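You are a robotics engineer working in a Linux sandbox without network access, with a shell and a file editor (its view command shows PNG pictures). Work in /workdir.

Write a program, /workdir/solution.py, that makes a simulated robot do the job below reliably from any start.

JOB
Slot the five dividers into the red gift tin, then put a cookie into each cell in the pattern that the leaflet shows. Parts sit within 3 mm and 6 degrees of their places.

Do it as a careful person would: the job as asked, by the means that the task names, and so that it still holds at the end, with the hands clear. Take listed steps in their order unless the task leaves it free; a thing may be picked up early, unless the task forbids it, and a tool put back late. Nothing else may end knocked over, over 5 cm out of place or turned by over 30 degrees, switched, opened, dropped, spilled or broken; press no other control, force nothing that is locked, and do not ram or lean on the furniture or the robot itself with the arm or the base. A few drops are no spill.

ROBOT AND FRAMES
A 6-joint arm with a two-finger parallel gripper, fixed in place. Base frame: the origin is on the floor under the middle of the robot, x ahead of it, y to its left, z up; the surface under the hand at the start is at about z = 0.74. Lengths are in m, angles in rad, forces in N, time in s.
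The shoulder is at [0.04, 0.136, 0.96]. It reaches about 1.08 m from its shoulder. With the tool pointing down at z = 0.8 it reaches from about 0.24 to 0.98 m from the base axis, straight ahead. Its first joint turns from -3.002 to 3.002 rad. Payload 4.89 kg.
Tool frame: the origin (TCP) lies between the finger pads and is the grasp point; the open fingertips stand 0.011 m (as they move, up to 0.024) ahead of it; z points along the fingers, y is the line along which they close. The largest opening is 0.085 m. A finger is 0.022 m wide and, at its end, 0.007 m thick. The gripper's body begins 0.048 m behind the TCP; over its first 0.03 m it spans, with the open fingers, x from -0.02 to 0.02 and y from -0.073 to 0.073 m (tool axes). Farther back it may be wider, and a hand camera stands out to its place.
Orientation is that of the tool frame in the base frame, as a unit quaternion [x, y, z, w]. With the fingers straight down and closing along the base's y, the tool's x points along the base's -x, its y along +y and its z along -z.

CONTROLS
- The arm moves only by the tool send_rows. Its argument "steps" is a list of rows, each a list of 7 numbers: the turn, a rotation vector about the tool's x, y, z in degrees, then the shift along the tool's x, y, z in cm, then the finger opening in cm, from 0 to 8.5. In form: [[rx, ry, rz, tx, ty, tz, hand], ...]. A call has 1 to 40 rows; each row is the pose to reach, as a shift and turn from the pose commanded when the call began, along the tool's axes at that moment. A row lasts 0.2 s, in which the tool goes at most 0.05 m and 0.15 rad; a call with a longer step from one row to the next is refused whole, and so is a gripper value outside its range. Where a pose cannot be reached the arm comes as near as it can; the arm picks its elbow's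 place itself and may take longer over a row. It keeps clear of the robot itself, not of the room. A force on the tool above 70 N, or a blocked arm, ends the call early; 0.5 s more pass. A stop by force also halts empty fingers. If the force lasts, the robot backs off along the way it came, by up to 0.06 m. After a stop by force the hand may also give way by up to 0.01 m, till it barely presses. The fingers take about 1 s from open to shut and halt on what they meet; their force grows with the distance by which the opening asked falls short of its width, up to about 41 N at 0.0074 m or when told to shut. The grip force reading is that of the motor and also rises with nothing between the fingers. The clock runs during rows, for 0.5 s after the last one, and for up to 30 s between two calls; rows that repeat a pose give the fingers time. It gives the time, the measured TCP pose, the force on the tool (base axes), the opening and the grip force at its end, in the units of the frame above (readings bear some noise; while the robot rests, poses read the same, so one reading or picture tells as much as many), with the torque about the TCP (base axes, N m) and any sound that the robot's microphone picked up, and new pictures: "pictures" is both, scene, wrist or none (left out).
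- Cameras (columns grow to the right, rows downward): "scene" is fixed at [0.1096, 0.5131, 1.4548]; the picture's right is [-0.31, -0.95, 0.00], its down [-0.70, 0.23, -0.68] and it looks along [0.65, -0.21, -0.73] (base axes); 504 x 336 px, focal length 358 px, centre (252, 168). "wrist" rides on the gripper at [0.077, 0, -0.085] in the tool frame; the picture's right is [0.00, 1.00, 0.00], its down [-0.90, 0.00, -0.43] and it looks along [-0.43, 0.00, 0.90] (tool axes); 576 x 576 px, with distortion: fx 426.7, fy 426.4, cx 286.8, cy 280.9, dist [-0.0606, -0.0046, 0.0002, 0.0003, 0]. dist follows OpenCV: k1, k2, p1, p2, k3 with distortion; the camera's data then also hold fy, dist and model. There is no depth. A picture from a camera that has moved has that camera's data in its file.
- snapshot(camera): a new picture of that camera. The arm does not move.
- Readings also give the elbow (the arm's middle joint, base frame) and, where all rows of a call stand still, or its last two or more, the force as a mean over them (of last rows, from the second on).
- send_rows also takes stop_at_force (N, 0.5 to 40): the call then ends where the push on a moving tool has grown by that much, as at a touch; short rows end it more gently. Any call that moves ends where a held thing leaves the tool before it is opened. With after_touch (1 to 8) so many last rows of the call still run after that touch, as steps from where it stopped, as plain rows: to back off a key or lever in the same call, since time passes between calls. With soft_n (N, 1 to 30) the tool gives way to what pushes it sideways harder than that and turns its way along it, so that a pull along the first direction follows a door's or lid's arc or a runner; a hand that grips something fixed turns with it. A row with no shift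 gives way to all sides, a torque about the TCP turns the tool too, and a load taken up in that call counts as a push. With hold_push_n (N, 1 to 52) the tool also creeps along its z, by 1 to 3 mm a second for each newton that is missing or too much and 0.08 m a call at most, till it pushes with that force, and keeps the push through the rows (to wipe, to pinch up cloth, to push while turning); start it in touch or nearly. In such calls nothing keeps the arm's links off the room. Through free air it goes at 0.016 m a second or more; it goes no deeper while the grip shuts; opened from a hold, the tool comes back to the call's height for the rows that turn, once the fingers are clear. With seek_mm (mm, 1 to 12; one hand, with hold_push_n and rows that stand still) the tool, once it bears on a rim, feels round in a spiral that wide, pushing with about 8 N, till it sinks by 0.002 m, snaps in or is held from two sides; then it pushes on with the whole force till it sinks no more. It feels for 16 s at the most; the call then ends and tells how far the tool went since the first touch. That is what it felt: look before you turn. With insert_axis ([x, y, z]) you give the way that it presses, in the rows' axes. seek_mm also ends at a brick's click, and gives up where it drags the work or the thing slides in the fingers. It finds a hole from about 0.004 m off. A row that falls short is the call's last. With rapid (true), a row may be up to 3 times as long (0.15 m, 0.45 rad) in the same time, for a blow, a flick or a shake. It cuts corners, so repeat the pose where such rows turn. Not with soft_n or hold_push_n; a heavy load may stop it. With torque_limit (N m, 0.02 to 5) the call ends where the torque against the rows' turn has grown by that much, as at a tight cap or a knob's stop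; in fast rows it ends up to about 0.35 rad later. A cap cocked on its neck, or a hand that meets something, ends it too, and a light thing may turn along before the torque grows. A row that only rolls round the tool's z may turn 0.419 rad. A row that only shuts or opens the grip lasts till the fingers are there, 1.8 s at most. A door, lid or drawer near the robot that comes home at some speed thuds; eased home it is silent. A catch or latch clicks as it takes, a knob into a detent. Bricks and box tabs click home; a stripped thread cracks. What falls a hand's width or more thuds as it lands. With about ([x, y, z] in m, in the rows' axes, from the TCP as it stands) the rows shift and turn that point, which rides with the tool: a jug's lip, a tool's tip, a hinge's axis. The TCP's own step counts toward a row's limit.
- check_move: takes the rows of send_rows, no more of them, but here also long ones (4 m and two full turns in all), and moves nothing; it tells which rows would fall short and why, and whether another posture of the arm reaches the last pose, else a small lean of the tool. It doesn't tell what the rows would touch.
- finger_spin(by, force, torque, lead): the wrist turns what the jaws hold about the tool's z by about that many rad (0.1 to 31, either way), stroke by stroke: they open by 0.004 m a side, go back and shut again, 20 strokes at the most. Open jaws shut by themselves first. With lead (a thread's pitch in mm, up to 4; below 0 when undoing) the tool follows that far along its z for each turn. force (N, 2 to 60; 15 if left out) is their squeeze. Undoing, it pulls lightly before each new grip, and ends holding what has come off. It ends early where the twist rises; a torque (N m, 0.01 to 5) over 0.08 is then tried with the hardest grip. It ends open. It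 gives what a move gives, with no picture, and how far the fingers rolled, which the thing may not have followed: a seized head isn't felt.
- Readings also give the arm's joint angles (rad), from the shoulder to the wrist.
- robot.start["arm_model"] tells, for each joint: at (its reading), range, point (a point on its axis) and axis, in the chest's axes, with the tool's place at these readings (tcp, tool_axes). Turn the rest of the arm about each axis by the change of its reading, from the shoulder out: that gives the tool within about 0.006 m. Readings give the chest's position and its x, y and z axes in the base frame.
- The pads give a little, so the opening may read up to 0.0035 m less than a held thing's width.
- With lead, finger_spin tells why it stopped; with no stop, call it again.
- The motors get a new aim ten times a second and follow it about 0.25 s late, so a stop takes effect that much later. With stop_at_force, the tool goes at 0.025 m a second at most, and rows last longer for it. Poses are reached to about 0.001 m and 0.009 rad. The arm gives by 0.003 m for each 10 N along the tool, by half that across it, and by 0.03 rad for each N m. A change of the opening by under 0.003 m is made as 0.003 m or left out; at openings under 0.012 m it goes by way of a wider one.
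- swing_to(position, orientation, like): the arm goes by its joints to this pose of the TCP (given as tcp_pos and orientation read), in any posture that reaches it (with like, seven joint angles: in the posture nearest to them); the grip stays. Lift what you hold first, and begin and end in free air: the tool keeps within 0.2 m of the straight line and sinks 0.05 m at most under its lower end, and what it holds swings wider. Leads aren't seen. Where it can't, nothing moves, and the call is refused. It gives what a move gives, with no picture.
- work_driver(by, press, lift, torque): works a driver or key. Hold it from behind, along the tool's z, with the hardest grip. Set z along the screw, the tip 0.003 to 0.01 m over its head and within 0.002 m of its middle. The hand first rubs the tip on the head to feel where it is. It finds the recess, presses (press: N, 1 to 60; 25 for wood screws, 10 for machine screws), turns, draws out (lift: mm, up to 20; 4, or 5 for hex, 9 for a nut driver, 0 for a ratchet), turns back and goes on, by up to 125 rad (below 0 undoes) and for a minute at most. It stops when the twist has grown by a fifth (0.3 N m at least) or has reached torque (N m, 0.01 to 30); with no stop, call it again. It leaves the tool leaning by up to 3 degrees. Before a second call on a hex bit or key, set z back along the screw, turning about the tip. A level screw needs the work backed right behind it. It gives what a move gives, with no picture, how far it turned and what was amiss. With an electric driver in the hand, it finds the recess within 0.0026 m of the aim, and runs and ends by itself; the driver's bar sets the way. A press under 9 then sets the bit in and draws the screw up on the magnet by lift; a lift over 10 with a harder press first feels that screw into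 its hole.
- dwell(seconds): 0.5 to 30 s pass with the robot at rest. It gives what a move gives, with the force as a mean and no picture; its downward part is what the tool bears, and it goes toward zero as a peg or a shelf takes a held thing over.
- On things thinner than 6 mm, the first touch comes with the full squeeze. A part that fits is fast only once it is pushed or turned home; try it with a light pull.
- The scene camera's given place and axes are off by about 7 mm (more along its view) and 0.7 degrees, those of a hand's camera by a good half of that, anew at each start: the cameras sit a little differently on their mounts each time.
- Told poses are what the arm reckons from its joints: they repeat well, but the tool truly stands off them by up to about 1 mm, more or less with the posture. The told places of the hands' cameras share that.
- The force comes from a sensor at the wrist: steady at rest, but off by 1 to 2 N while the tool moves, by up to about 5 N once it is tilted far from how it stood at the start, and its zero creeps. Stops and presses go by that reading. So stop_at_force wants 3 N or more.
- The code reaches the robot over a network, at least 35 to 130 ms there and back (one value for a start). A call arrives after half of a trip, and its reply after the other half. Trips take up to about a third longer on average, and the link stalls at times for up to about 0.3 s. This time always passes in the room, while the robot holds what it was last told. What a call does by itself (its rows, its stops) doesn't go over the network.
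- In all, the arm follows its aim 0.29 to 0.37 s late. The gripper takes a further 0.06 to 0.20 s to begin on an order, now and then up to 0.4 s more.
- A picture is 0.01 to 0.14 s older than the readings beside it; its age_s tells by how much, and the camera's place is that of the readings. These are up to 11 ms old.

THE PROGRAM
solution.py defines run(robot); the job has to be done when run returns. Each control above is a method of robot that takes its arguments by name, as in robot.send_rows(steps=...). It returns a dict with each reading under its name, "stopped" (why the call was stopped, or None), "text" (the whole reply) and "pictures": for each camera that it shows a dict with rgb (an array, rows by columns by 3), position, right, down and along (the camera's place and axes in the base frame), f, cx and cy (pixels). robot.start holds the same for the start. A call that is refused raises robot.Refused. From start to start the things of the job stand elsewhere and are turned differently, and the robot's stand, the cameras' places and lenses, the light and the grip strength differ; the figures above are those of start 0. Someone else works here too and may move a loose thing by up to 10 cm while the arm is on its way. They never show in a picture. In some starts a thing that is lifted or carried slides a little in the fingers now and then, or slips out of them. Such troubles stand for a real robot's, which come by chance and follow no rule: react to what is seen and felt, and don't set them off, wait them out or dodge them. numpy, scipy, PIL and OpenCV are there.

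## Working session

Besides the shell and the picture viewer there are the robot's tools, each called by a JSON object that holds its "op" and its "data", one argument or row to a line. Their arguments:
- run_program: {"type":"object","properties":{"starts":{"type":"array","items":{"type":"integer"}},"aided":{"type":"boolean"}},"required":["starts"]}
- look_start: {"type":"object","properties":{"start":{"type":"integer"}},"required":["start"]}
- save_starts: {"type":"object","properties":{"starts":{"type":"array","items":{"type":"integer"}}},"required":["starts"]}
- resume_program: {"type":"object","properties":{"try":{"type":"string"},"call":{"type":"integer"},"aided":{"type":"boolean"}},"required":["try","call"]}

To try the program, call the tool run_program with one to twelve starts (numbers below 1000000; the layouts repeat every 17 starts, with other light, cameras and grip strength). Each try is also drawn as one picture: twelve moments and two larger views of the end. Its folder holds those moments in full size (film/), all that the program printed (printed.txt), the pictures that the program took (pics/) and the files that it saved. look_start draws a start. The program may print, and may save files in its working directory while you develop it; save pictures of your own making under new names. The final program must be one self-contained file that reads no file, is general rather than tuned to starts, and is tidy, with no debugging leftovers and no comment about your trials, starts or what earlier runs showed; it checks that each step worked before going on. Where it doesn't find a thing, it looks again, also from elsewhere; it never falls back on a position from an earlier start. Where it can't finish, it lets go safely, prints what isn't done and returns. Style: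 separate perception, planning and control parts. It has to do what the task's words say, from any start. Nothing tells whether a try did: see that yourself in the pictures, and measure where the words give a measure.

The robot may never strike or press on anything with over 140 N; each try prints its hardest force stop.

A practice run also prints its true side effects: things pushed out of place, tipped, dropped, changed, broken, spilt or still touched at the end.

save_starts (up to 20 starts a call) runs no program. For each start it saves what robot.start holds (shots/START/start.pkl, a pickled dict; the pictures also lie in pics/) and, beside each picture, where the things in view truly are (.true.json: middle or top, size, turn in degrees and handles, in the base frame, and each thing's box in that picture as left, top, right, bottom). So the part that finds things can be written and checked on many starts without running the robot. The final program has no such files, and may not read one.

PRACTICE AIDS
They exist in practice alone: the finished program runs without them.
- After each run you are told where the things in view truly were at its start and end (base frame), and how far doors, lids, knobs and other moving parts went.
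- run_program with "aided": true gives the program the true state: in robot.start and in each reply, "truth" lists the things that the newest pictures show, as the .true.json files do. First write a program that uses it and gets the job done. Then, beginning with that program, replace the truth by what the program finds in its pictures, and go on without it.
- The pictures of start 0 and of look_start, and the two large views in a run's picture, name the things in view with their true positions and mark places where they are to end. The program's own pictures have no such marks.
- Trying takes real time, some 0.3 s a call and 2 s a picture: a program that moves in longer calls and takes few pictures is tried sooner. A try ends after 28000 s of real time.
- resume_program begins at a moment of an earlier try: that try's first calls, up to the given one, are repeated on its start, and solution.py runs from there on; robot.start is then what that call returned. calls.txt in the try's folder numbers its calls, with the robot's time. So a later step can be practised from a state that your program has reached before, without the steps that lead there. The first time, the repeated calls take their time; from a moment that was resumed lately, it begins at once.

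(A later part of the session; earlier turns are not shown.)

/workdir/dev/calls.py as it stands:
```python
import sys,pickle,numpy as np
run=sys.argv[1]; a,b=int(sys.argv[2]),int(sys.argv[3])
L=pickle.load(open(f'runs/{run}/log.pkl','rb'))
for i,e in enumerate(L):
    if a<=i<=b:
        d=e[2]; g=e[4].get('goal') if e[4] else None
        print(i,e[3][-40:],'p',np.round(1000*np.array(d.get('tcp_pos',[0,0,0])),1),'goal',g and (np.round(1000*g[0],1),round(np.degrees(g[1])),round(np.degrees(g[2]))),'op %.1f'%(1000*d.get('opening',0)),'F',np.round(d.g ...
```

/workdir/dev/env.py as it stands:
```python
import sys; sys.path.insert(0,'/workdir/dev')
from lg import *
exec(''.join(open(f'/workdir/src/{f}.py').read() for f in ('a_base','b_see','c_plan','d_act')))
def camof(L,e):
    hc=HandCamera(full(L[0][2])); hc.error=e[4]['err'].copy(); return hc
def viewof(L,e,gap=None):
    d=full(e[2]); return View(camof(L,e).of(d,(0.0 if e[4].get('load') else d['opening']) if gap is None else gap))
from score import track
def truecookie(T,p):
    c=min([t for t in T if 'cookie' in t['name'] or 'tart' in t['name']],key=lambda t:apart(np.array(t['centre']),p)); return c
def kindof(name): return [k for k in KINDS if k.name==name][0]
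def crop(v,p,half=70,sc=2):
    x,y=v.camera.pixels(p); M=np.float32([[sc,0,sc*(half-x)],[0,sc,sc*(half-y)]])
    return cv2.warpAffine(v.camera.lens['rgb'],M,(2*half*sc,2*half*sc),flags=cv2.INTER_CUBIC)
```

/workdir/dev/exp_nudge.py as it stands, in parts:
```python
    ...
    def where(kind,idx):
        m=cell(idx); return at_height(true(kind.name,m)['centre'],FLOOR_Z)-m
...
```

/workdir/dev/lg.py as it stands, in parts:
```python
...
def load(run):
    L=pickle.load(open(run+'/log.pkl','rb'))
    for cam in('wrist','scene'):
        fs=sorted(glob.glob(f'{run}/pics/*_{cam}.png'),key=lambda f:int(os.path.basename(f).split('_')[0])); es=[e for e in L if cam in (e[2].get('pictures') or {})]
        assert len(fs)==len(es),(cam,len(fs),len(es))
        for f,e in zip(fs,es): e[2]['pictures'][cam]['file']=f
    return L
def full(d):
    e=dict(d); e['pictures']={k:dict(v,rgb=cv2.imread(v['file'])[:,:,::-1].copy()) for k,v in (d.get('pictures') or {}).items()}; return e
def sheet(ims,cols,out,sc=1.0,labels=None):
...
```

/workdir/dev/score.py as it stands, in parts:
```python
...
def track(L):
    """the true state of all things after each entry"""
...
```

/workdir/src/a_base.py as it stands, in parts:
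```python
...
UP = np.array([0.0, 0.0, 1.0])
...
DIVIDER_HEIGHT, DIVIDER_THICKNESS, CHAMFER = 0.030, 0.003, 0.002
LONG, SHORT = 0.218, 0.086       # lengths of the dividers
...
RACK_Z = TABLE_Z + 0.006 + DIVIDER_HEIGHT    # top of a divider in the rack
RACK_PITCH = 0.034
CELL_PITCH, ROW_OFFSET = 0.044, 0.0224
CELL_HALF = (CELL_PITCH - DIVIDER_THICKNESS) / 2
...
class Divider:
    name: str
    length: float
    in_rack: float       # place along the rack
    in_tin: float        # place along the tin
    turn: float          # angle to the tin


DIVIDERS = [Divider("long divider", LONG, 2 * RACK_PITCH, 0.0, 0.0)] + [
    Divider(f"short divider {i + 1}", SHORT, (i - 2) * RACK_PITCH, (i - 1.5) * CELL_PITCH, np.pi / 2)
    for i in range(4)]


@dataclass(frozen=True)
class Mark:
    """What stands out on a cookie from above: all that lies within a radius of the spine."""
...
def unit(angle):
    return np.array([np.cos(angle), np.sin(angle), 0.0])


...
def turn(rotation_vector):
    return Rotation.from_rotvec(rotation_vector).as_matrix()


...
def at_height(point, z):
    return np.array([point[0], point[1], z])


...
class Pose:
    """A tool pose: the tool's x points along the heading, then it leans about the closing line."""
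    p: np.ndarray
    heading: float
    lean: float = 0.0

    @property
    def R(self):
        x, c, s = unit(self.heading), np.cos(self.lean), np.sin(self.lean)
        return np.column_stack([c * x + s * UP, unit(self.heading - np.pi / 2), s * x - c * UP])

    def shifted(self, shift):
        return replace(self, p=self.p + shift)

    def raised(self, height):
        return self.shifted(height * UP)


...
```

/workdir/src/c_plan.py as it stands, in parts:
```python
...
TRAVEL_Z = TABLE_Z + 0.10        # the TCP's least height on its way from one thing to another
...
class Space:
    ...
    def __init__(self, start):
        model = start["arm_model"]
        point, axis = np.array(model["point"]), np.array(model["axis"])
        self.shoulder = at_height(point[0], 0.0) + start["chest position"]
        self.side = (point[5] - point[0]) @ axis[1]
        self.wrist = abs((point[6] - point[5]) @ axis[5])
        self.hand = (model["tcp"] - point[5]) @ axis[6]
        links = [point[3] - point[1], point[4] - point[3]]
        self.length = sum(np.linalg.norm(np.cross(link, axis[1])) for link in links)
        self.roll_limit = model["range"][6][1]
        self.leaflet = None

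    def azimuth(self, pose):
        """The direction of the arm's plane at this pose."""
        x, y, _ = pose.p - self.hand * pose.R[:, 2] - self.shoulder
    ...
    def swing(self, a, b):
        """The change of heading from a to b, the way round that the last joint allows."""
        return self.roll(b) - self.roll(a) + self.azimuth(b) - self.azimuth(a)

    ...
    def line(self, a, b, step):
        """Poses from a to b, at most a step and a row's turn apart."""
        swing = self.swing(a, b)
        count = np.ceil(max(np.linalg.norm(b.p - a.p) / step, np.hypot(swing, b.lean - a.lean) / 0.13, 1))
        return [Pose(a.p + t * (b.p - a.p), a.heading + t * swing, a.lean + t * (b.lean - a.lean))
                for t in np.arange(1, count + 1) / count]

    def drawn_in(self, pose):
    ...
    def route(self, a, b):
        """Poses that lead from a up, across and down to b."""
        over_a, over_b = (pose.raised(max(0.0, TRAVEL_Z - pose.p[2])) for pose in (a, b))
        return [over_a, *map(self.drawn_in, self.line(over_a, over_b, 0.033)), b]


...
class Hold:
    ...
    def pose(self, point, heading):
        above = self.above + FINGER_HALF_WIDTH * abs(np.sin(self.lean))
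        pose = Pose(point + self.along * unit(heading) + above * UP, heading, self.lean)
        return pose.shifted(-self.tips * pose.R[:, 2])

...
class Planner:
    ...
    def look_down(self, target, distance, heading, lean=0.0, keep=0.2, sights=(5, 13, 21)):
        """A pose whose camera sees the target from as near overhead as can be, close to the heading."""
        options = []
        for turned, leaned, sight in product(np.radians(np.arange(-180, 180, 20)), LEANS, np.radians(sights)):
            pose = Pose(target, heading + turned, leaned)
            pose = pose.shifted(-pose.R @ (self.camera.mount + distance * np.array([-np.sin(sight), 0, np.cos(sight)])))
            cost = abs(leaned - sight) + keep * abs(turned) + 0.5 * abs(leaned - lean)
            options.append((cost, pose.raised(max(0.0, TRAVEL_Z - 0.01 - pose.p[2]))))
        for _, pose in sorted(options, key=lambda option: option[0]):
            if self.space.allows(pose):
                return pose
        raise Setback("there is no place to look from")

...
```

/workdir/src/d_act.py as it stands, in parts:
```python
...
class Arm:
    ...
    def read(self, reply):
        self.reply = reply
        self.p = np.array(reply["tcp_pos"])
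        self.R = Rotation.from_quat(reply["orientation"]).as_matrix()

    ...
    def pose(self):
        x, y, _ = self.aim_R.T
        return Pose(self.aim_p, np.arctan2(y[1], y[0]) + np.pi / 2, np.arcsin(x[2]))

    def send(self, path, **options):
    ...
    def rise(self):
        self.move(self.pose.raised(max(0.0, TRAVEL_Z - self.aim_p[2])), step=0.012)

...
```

View /workdir/runs/029_start25/film.png

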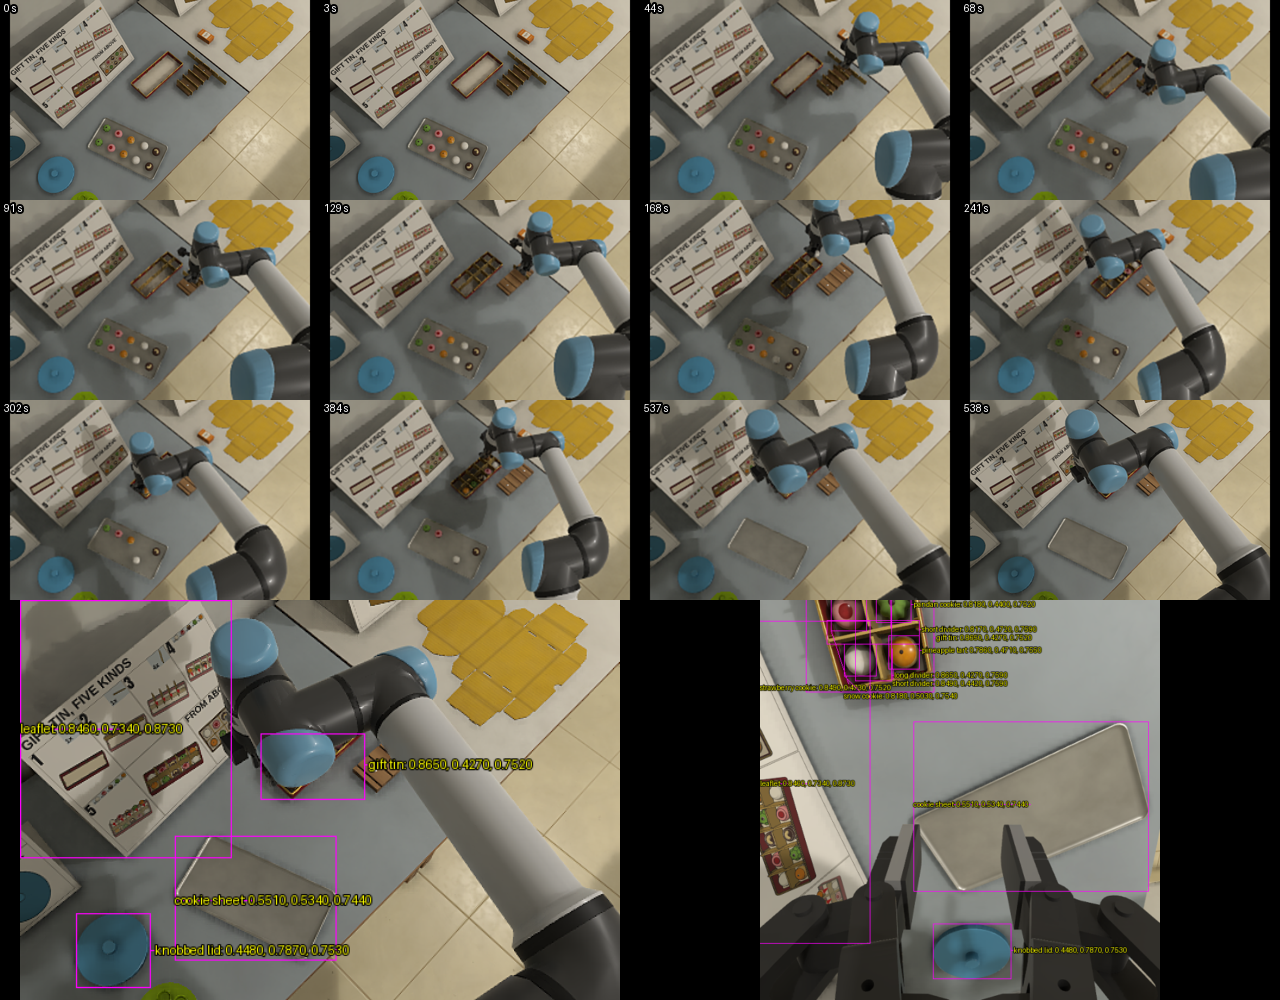

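```bash
cd /workdir && cat dev/lg.py && python3 - <<'E'
import pickle,numpy as np,sys
sys.path.insert(0,'dev')
from score import track
L=pickle.load(open('runs/029_start25/log.pkl','rb')); T=track(L)
pt=None
for i,e in enumerate(L):
    tin=[t for t in T[i] if t['name']=='gift tin'][0]
    c=np.array(tin['centre'])
    if pt is not None and np.linalg.norm(c-pt)>0.0003: print(i,e[3][-40:],(1000*(c-pt)).round(1),e[2]['wrist_force'],e[4]['goal'])
    pt=c
L=pickle.load(open('runs/028_start21/log.pkl','rb')); T=track(L)
for i,e in enumerate(L):
    if e[2].get('stopped') and 'feel' not in e[3]: print(i,e[3],e[2]['stopped'],e[2]['tcp_pos'],e[2]['time_s'])
print([t for t in T[-1] if 'divider' in t['name']])
E
```

```text
import pickle,glob,cv2,numpy as np,json,os
from scipy.spatial.transform import Rotation as Rot
np.set_printoptions(precision=4,suppress=True,linewidth=220)
def load(run):
    L=pickle.load(open(run+'/log.pkl','rb'))
    for cam in('wrist','scene'):
        fs=sorted(glob.glob(f'{run}/pics/*_{cam}.png'),key=lambda f:int(os.path.basename(f).split('_')[0])); es=[e for e in L if cam in (e[2].get('pictures') or {})]
        assert len(fs)==len(es),(cam,len(fs),len(es))
        for f,e in zip(fs,es): e[2]['pictures'][cam]['file']=f
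    return L
def full(d):
    e=dict(d); e['pictures']={k:dict(v,rgb=cv2.imread(v['file'])[:,:,::-1].copy()) for k,v in (d.get('pictures') or {}).items()}; return e
def sheet(ims,cols,out,sc=1.0,labels=None):
    o=[]
    for i,im in enumerate(ims):
        im=cv2.resize(np.ascontiguousarray(im[:,:,::-1]),None,fx=sc,fy=sc,interpolation=cv2.INTER_AREA if sc<1 else cv2.INTER_CUBIC)
        if labels: cv2.putText(im,str(labels[i]),(3,14),0,0.45,(0,255,255),1)
        o.append(im)
    h=max(i.shape[0] for i in o); w=max(i.shape[1] for i in o)
    o=[cv2.copyMakeBorder(i,0,h-i.shape[0],0,w-i.shape[1],0) for i in o]
    while len(o)%cols: o.append(np.zeros_like(o[0]))
    cv2.imwrite(out,np.vstack([np.hstack(o[i:i+cols]) for i in range(0,len(o),cols)]))
19 slot_in/feel [-1.  1.  0.] [1.4, 0.5, 1.3] (array([0.86506365, 0.42681105, 0.77486739]), np.float64(2.3819376173833593), np.float64(-0.08726646259971647))
30 slot_in/feel [-1.  0.  0.] [1.2, 0.7, 1.4] (array([0.89873713, 0.36495304, 0.77486739]), np.float64(0.8128095104600497), np.float64(0.08726646259971647))
90 centre/nudge/feel [0. 1. 0.] [1.0, 0.1, 2.8] (array([0.88145834, 0.38126364, 0.78270857]), np.float64(-0.7543608920445195), np.float64(6.416580322819796e-05))
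193 centre/nudge/feel [-1.  0.  0.] [2.1, -0.2, 3.6] (array([0.88189177, 0.44527254, 0.78636317]), np.float64(3.9620298818876827), np.float64(-0.08719368939440997))
57 slot_in/approach_tin/sight_tin/look/travel/move stopped in row 11: the held thing left the tool; the commanded pose is now the measured one [0.6427, 0.4394, 0.8457] 141.3
[{'name': 'long divider', 'centre': [0.626, 0.413, 0.759], 'size': [0.218, 0.003, 0.03], 'yaw': 13.0, 'tilt': 0, 'foot_top_z': [0.744, 0.774]}, {'name': 'short divider', 'centre': [0.562, 0.399, 0.759], 'size': [0.086, 0.003, 0.03], 'yaw': 103.0, 'tilt': 0, 'foot_top_z': [0.744, 0.774]}, {'name': 'short divider', 'centre': [0.604, 0.409, 0.759], 'size': [0.086, 0.003, 0.03], 'yaw': 103.0, 'tilt': 0, 'foot_top_z': [0.744, 0.774]}, {'name': 'short divider', 'centre': [0.661, 0.399, 0.785], 'size': [0.086, 0.003, 0.03], 'yaw': 98.0, 'tilt': 12, 'foot_top_z': [0.761, 0.809]}, {'name': 'short divider', 'centre': [0.804, 0.24, 0.761], 'size': [0.086, 0.003, 0.03], 'yaw': 45.0, 'tilt': 0, 'foot_top_z': [0.746, 0.776]}]
```

```bash
cd /workdir && python3 dev/calls.py 029_start25 138 165
```

```text
138 fill/grip_cookie/feel p [524.7 559.3 771.2] goal (array([524.9, 559.5, 771. ]), 135, -14) op 41.7 F [ 0.6  0.3 -0.6] n 6 
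139 fill/grip_cookie/take/grip p [524.6 559.3 771.1] goal None op 29.9 F [ 0.4  0.1 -0.5] n 3 
140 fill/move p [524.8 559.4 790.9] goal (array([524.9, 559.5, 791. ]), 135, -14) op 29.9 F [ 0.7 -0.1 -0.6] n 4 
141 /approach_tin/sight_tin/look/travel/move p [944.7 382.  839.6] goal (array([944.4, 381.6, 840. ]), 227, -14) op 29.9 F [0.4 0.8 0. ] n 18 
142 fill/approach_tin/travel/move p [943.3 381.7 811.9] goal (array([943.7, 381.3, 812. ]), 227, -14) op 29.9 F [ 0.9 -0.2 -0.2] n 4 
143 fill/approach_tin/move p [943.2 381.6 799.8] goal (array([943.7, 381.3, 800. ]), 227, -14) op 29.9 F [0.7 0.3 0. ] n 3 
144 fill/release/grip p [943.9 381.7 800. ] goal None op 35.5 F [ 0.7 -0.1  0.4] n 3 
145 centre/sight_cell/look/travel/move p [877.1 397.5 837. ] goal (array([877.2, 397. , 836.4]), 347, 5) op 35.5 F [ 0.5  0.1 -0.1] n 21 
146 centre/nudge/travel/move p [945.7 382.6 804.5] goal (array([945.2, 382.7, 804.9]), -133, -14) op 0.0 F [ 0.2 -0.2  0. ] n 20 
147 centre/nudge/feel p [945.5 382.6 790.4] goal (array([945.2, 382.7, 783.9]), 227, -14) op 0.0 F [0.6 0.1 1.1] n 11 stopped in row 11: the force on the tool changed by as much 
148 centre/nudge/feel p [945.4 382.6 790.3] goal (array([945.2, 382.7, 789.6]), 227, -14) op 0.0 F [0.8 0.2 2.4] n 1 
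149 centre/nudge/feel p [943.8 381.4 789.9] goal (array([943.8, 381.8, 789.6]), 227, -14) op 0.0 F [0.4 0.2 1.9] n 2 
150 centre/nudge/rise/move p [943.9 381.1 839.7] goal (array([943.8, 381.8, 840. ]), 227, -14) op 0.0 F [0.4 0.2 0. ] n 6 
151 centre/sight_cell/look/travel/move p [878.5 399.2 836.2] goal (array([878.4, 398.5, 836.4]), 347, 5) op 0.0 F [ 0.7  0.3 -0.3] n 20 
152 centre/nudge/travel/move p [945.4 383.  805.5] goal (array([945.7, 382.6, 804.9]), -133, -14) op 0.0 F [ 0.6  0.  -0.1] n 20 
153 centre/nudge/feel p [945.5 383.  790.5] goal (array([945.7, 382.6, 783.9]), 227, -14) op 0.0 F [ 0.9 -0.1  0.6] n 11 stopped in row 10: the force on the tool changed by as much 
154 centre/nudge/feel p [946.1 383.2 790.4] goal (array([945.7, 382.6, 789.7]), 227, -14) op 0.0 F [0.5 0.2 1.5] n 1 
155 centre/nudge/feel p [944.1 382.1 790. ] goal (array([944. , 382. , 789.7]), 227, -14) op 0.0 F [ 0.9 -0.4  1.4] n 2 
156 centre/nudge/rise/move p [944.1 382.1 839.8] goal (array([944., 382., 840.]), 227, -14) op 0.0 F [ 0.9  0.  -0.5] n 6 
157 centre/sight_cell/look/travel/move p [878.5 398.6 836.3] goal (array([878.6, 398.4, 836.4]), 347, 5) op 0.0 F [ 0.4 -0.4  0. ] n 20 
158 centre/nudge/travel/move p [945.7 383.  805.4] goal (array([946.2, 382.8, 804.9]), -133, -14) op 0.0 F [0.4 0.2 0.3] n 20 
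159 centre/nudge/feel p [946.4 383.1 790.4] goal (array([946.2, 382.8, 783.9]), 227, -14) op 0.0 F [0.9 0.7 0.3] n 11 stopped in row 11: the force on the tool changed by as much 
160 centre/nudge/feel p [946.4 383.1 790.3] goal (array([946.1, 382.8, 789.2]), 227, -14) op 0.0 F [0.9 0.9 1.7] n 1 
161 centre/nudge/feel p [943.7 382.3 789.7] goal (array([943.6, 381.8, 789.2]), 227, -14) op 0.0 F [ 1.  -0.2  1.2] n 3 
162 centre/nudge/rise/move p [943.7 382.5 840.1] goal (array([943.6, 381.8, 840. ]), 227, -14) op 0.0 F [ 0.9  0.2 -0.4] n 6 
163 centre/sight_cell/look/travel/move p [878.7 398.3 836.3] goal (array([878.4, 398.5, 836.4]), 347, 5) op 0.0 F [ 0.8  0.4 -0.5] n 20 
164 centre/nudge/travel/move p [946.3 383.  804.7] goal (array([946.3, 383.1, 804.9]), -133, -14) op 0.0 F [0.9 0.9 0.1] n 20 
165 centre/nudge/feel p [946.  383.  790.4] goal (array([946.3, 383.1, 783.9]), 227, -14) op 0.0 F [ 0.9 -0.1  0.2] n 11 stopped in row 10: the force on the tool changed by as much 
```

```bash
cd /workdir && cp -r src /workdir/dev/src_v1 && cat dev/exp_nudge.py | head -30 && python3 - <<'E'
import re
def sub(f,a,b,n=1):
    s=open(f).read(); assert s.count(a)>=1,(f,a); assert n==0 or s.count(a)==n,(f,a,s.count(a)); open(f,'w').write(s.replace(a,b))
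A,B,C,D=('src/%s.py'%n for n in('a_base','b_see','c_plan','d_act'))
sub(A,'''RACK_PITCH = 0.034
''','''RACK_PITCH, SLOT_DEPTH = 0.034, 0.010
RACK = (0.080, 0.034, 0.016)     # half length, half width and height
''')
sub(A,'''    turn: float          # angle to the tin


DIVIDERS = [Divider("long divider", LONG, 2 * RACK_PITCH, 0.0, 0.0)] + [
    Divider(f"short divider {i + 1}", SHORT, (i - 2) * RACK_PITCH, (i - 1.5) * CELL_PITCH, np.pi / 2)
    for i in range(4)]
''','''    turn: float          # angle to the tin
    notches: tuple       # their places along it
    notched: int         # 1 if they are in its top edge, -1 if in its bottom edge


CROSSINGS = tuple((i - 1.5) * CELL_PITCH for i in range(4))
DIVIDERS = [Divider("long divider", LONG, 2 * RACK_PITCH, 0.0, 0.0, CROSSINGS, 1)] + [
    Divider(f"short divider {i + 1}", SHORT, (i - 2) * RACK_PITCH, CROSSINGS[i], np.pi / 2, (0.0,), -1)
    for i in range(4)]
''')
sub(A,'''    """A tool pose: the tool's x points along the heading, then it leans about the closing line."""
    p: np.ndarray
    heading: float
    lean: float = 0.0

    @property
    def R(self):
        x, c, s = unit(self.heading), np.cos(self.lean), np.sin(self.lean)
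        return np.column_stack([c * x + s * UP, unit(self.heading - np.pi / 2), s * x - c * UP])

    def shifted(self, shift):
        return replace(self, p=self.p + shift)

    def raised(self, height):
        return self.shifted(height * UP)
''','''    """A tool pose: the tool's x points along the heading, then it leans about its y and cants about its x."""
    p: np.ndarray
    heading: float
    lean: float = 0.0
    cant: float = 0.0

    @classmethod
    def of(cls, p, R):
        x, y, z = R.T
        return cls(p, np.arctan2(x[1], x[0]), np.arcsin(np.clip(x[2], -1, 1)), np.arctan2(-y[2], -z[2]))

    @property
    def R(self):
        x, c, s = unit(self.heading), np.cos(self.lean), np.sin(self.lean)
        leaning = np.column_stack([c * x + s * UP, unit(self.heading - np.pi / 2), s * x - c * UP])
        return leaning @ turn([self.cant, 0, 0]) if self.cant else leaning

    def shifted(self, shift):
        return replace(self, p=self.p + shift)

    def raised(self, height):
        return self.shifted(height * UP)

    def backed(self, distance):
        return self.shifted(-distance * self.R[:, 2])


@dataclass(frozen=True, eq=False)
class Block:
    """A box: its middle, its axes as columns, and half its size along them."""
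    p: np.ndarray
    R: np.ndarray
    half: np.ndarray

    @classmethod
    def under(cls, place, half_u, half_v, height):
        """The upright block whose top has its middle at this place."""
        return cls(place.p - height / 2 * UP, turn(place.angle * UP), np.array([half_u, half_v, height / 2]))

    @classmethod
    def of(cls, divider, edge):
        """The upright divider with this top edge. Its axes run along it, through it and to its top."""
        return cls.under(edge, divider.length / 2, DIVIDER_THICKNESS / 2, DIVIDER_HEIGHT)

    def turned(self, rotation_vector):
        """The block, turned about its own axes."""
        return replace(self, R=self.R @ turn(rotation_vector))

    def resting_on(self, z):
        return replace(self, p=at_height(self.p, z + abs(self.R[2]) @ self.half))

    def points(self, step):
        lines = [np.linspace(-half, half, int(2 * half / step) + 2) for half in self.half]
        return self.p + np.stack(np.meshgrid(*lines), -1).reshape(-1, 3) @ self.R.T

    def distance(self, points):
        return (abs((points - self.p) @ self.R) - self.half).max(-1)

    def met_at(self, origin, points, margin):
        """The heights at which lines from the origin down through the points enter the block; 0 if they miss."""
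        start, rays = (origin - self.p) @ self.R, (points - origin) @ self.R + 1e-12
        middle, reach = -start / rays, (self.half + margin) / abs(rays)
        enters, leaves = (middle - reach).max(-1), (middle + reach).min(-1)
        return np.where(enters < leaves, origin[2] + enters * (points[..., 2] - origin[2]), 0.0)
''')
sub(C,'''        self.leaflet = None

''','''        self.leaflet = None
        self.travel_z = TRAVEL_Z

''')
sub(C,'''        swing = self.swing(a, b)
        count = np.ceil(max(np.linalg.norm(b.p - a.p) / step, np.hypot(swing, b.lean - a.lean) / 0.13, 1))
        return [Pose(a.p + t * (b.p - a.p), a.heading + t * swing, a.lean + t * (b.lean - a.lean))
                for t in np.arange(1, count + 1) / count]
''','''        swing, lean, cant = self.swing(a, b), b.lean - a.lean, b.cant - a.cant
        count = np.ceil(max(np.linalg.norm(b.p - a.p) / step, np.hypot(abs(swing) + abs(cant), lean) / 0.13, 1))
        return [Pose(a.p + t * (b.p - a.p), a.heading + t * swing, a.lean + t * lean, a.cant + t * cant)
                for t in np.arange(1, count + 1) / count]
''')
sub(C,'max(0.0, TRAVEL_Z - pose.p[2])) for pose in (a, b))','max(0.0, self.travel_z - pose.p[2])) for pose in (a, b))')
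sub(C,'max(0.0, TRAVEL_Z - 0.01 - pose.p[2])','max(0.0, self.space.travel_z - 0.01 - pose.p[2])')
sub(D,'''        x, y, _ = self.aim_R.T
        return Pose(self.aim_p, np.arctan2(y[1], y[0]) + np.pi / 2, np.arcsin(x[2]))
''','''        return Pose.of(self.aim_p, self.aim_R)
''')
sub(D,'max(0.0, TRAVEL_Z - self.aim_p[2])','max(0.0, self.space.travel_z - self.aim_p[2])')
E
python3 - <<'E'
exec(open('/workdir/dev/env.py').read())
rng=np.random.default_rng(0)
for _ in range(3):
    a=rng.uniform(-1,1,3); P=Pose(np.zeros(3),*a); Q=Pose.of(P.p,P.R); print(a,Q.heading,Q.lean,Q.cant)
E
```

```text
def run(robot):
    sp=Space(dict(robot.start,arm_model={k:np.array(v) for k,v in MODEL.items()}))
    arm=Arm(robot,sp); tin=Place(np.array(TIN[0]),TIN[1])
    arm.move(Pose(at_height(arm.p,0.95)-0.15*at_height(arm.p,0),arm.pose.heading),opening=0.042,pictures='both')
    def true(name,p):
        return min([t for t in arm.reply['truth'] if t['name']==name],key=lambda t:apart(np.array(t['centre']),p))
    T0=np.array(true('gift tin',tin.p)['centre'])
    def cell(idx): return cell_of(idx,tin).p+at_height(np.array(true('gift tin',tin.p)['centre'])-T0,0)
    def where(kind,idx):
        m=cell(idx); return at_height(true(kind.name,m)['centre'],FLOOR_Z)-m
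    def drag(kind,idx,goal,lean,press,turned,along,quiet=False):
        mid=cell(idx); h0=sp.azimuth(Pose(mid,0))+np.pi+0.3; h=h0+wrap(tin.angle-h0,np.pi/2)+turned; H=Hold(np.radians(lean),along/1000*np.sign(lean),0,0.024)
        p=where(kind,idx); top=H.pose(mid+0.8*p+kind.height*UP,h)
        arm.move(arm.pose.raised(max(0,0.815-arm.p[2])),replace(top,p=at_height(top.p,0.815)),opening=0.0); f0=np.array(arm.reply['wrist_force'])
        arm.feel(top.raised(-0.008),3,step=0.002); z=arm.p[2]-top.p[2]
        s=arm.pose.raised(-press/1000)
        st=arm.send([s,s]+sp.line(s,s.shifted(goal-p),0.001),stop_at_force=8); f=np.array(arm.reply['wrist_force'])-f0; tilt=true(kind.name,mid)['tilt']
        arm.move(arm.pose.raised(0.03),step=0.01); e=1000*(where(kind,idx)-goal); u=(goal-p)/np.linalg.norm(goal-p)
        quiet or print(kind.name[:4],lean,along,'ask %.1f,%.1f err %.1f side %.1f z %.1f'%(1000*(goal-p)@unit(h),1000*(goal-p)@unit(h+np.pi/2),e@u,np.cross(u,e)[2],z*1000),'S' if st else '-','f %.0f'%f[2],'t',tilt,true(kind.name,mid)['tilt'],'tin %.0f'%(1000*apart(mid,cell(idx))))
    rng=np.random.default_rng(SEED)
    for name,idx in JOBS:
        kind=[k for k in KINDS if name in k.name][0]; name=kind.name
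        arm.move(Pose(at_height(arm.p,0.95)-0.15*at_height(arm.p,0),arm.pose.heading),opening=0.042,pictures='both')
        c=at_height(true(name,np.zeros(3))['centre'],FLOOR_Z); hold=Hold(0,0,0.003,0.022); mid=cell(idx)
        h0=sp.azimuth(Pose(mid,0))+np.pi; h=h0+wrap(tin.angle-h0,np.pi/2)
        take=hold.pose(c,h); arm.travel(take.raised(0.03),opening=0.042,pictures='wrist')
        take=hold.pose(at_height(true(name,c)['centre'],FLOOR_Z),h); arm.move(take.raised(0.03)); arm.feel(take,5); arm.grip(0.027)
        put=hold.pose(at_height(mid,GRID_Z-0.001),h); arm.travel(put.raised(0.012)); arm.move(put,step=0.006,pictures='wrist'); arm.grip(0.036)
        arm.move(arm.pose.raised(0.02))
[ 0.2739 -0.4604 -0.9181] 0.2739233746429086 -0.4604265724722594 -0.9180529521276106
[-0.9669  0.6265  0.8255] -0.9669447289429418 0.6265404784005449 0.8255111545554434
[0.2133 0.459  0.0872] 0.21327155153435973 0.4589931219679968 0.08724998293084572
```

```bash
cd /workdir && python3 - <<'E'
exec(open('/workdir/dev/env.py').read())
L=load('runs/028_start21')
ims=[];lab=[]
for i,e in enumerate(L):
    if 'wrist' in (e[2].get('pictures') or {}) and i in range(3,12): ims.append(full(e[2])['pictures']['wrist']['rgb']); lab.append(i)
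sheet(ims[:6],3,'v/a.png',0.75,lab)
print(full(L[0][2])['arm_model'])
E
```

```text
{'at': [-0.1035, 0.16581, 0.0, 1.66784, 1.83364, 1.57045, -0.10559], 'range': [[-2.96706, 2.96706], [-1.65806, 1.95477], [0.0, 0.0], [0.03491, 2.86234], [-1.15192, 4.76475], [-2.96706, 2.96706], [-3.05433, 3.05433]], 'point': [[0.06, 0.0, 0.0], [0.0742, 0.1373, 0.0], [0.0742, 0.1373, 0.0], [0.1305, -0.0003, 0.4192], [0.507, -0.0394, 0.3173], [0.5201, 0.087, 0.3173], [0.6196, 0.0767, 0.2173]], 'axis': [[0.0, 0.0, 1.0], [0.1032, 0.9947, 0.0], [0.0, 0.0, 0.0], [0.1032, 0.9947, 0.0], [-0.1032, -0.9947, 0.0], [-0.9947, 0.1032, -0.0001], [0.0001, 0.0004, -1.0]], 'slides': [False, False, False, False, False, False, False], 'tcp': [0.6196, 0.0767, 0.0753], 'tool_axes': [[-1.0, -0.0022, -0.0001], [-0.0022, 1.0, 0.0004], [0.0001, 0.0004, -1.0]]}
```

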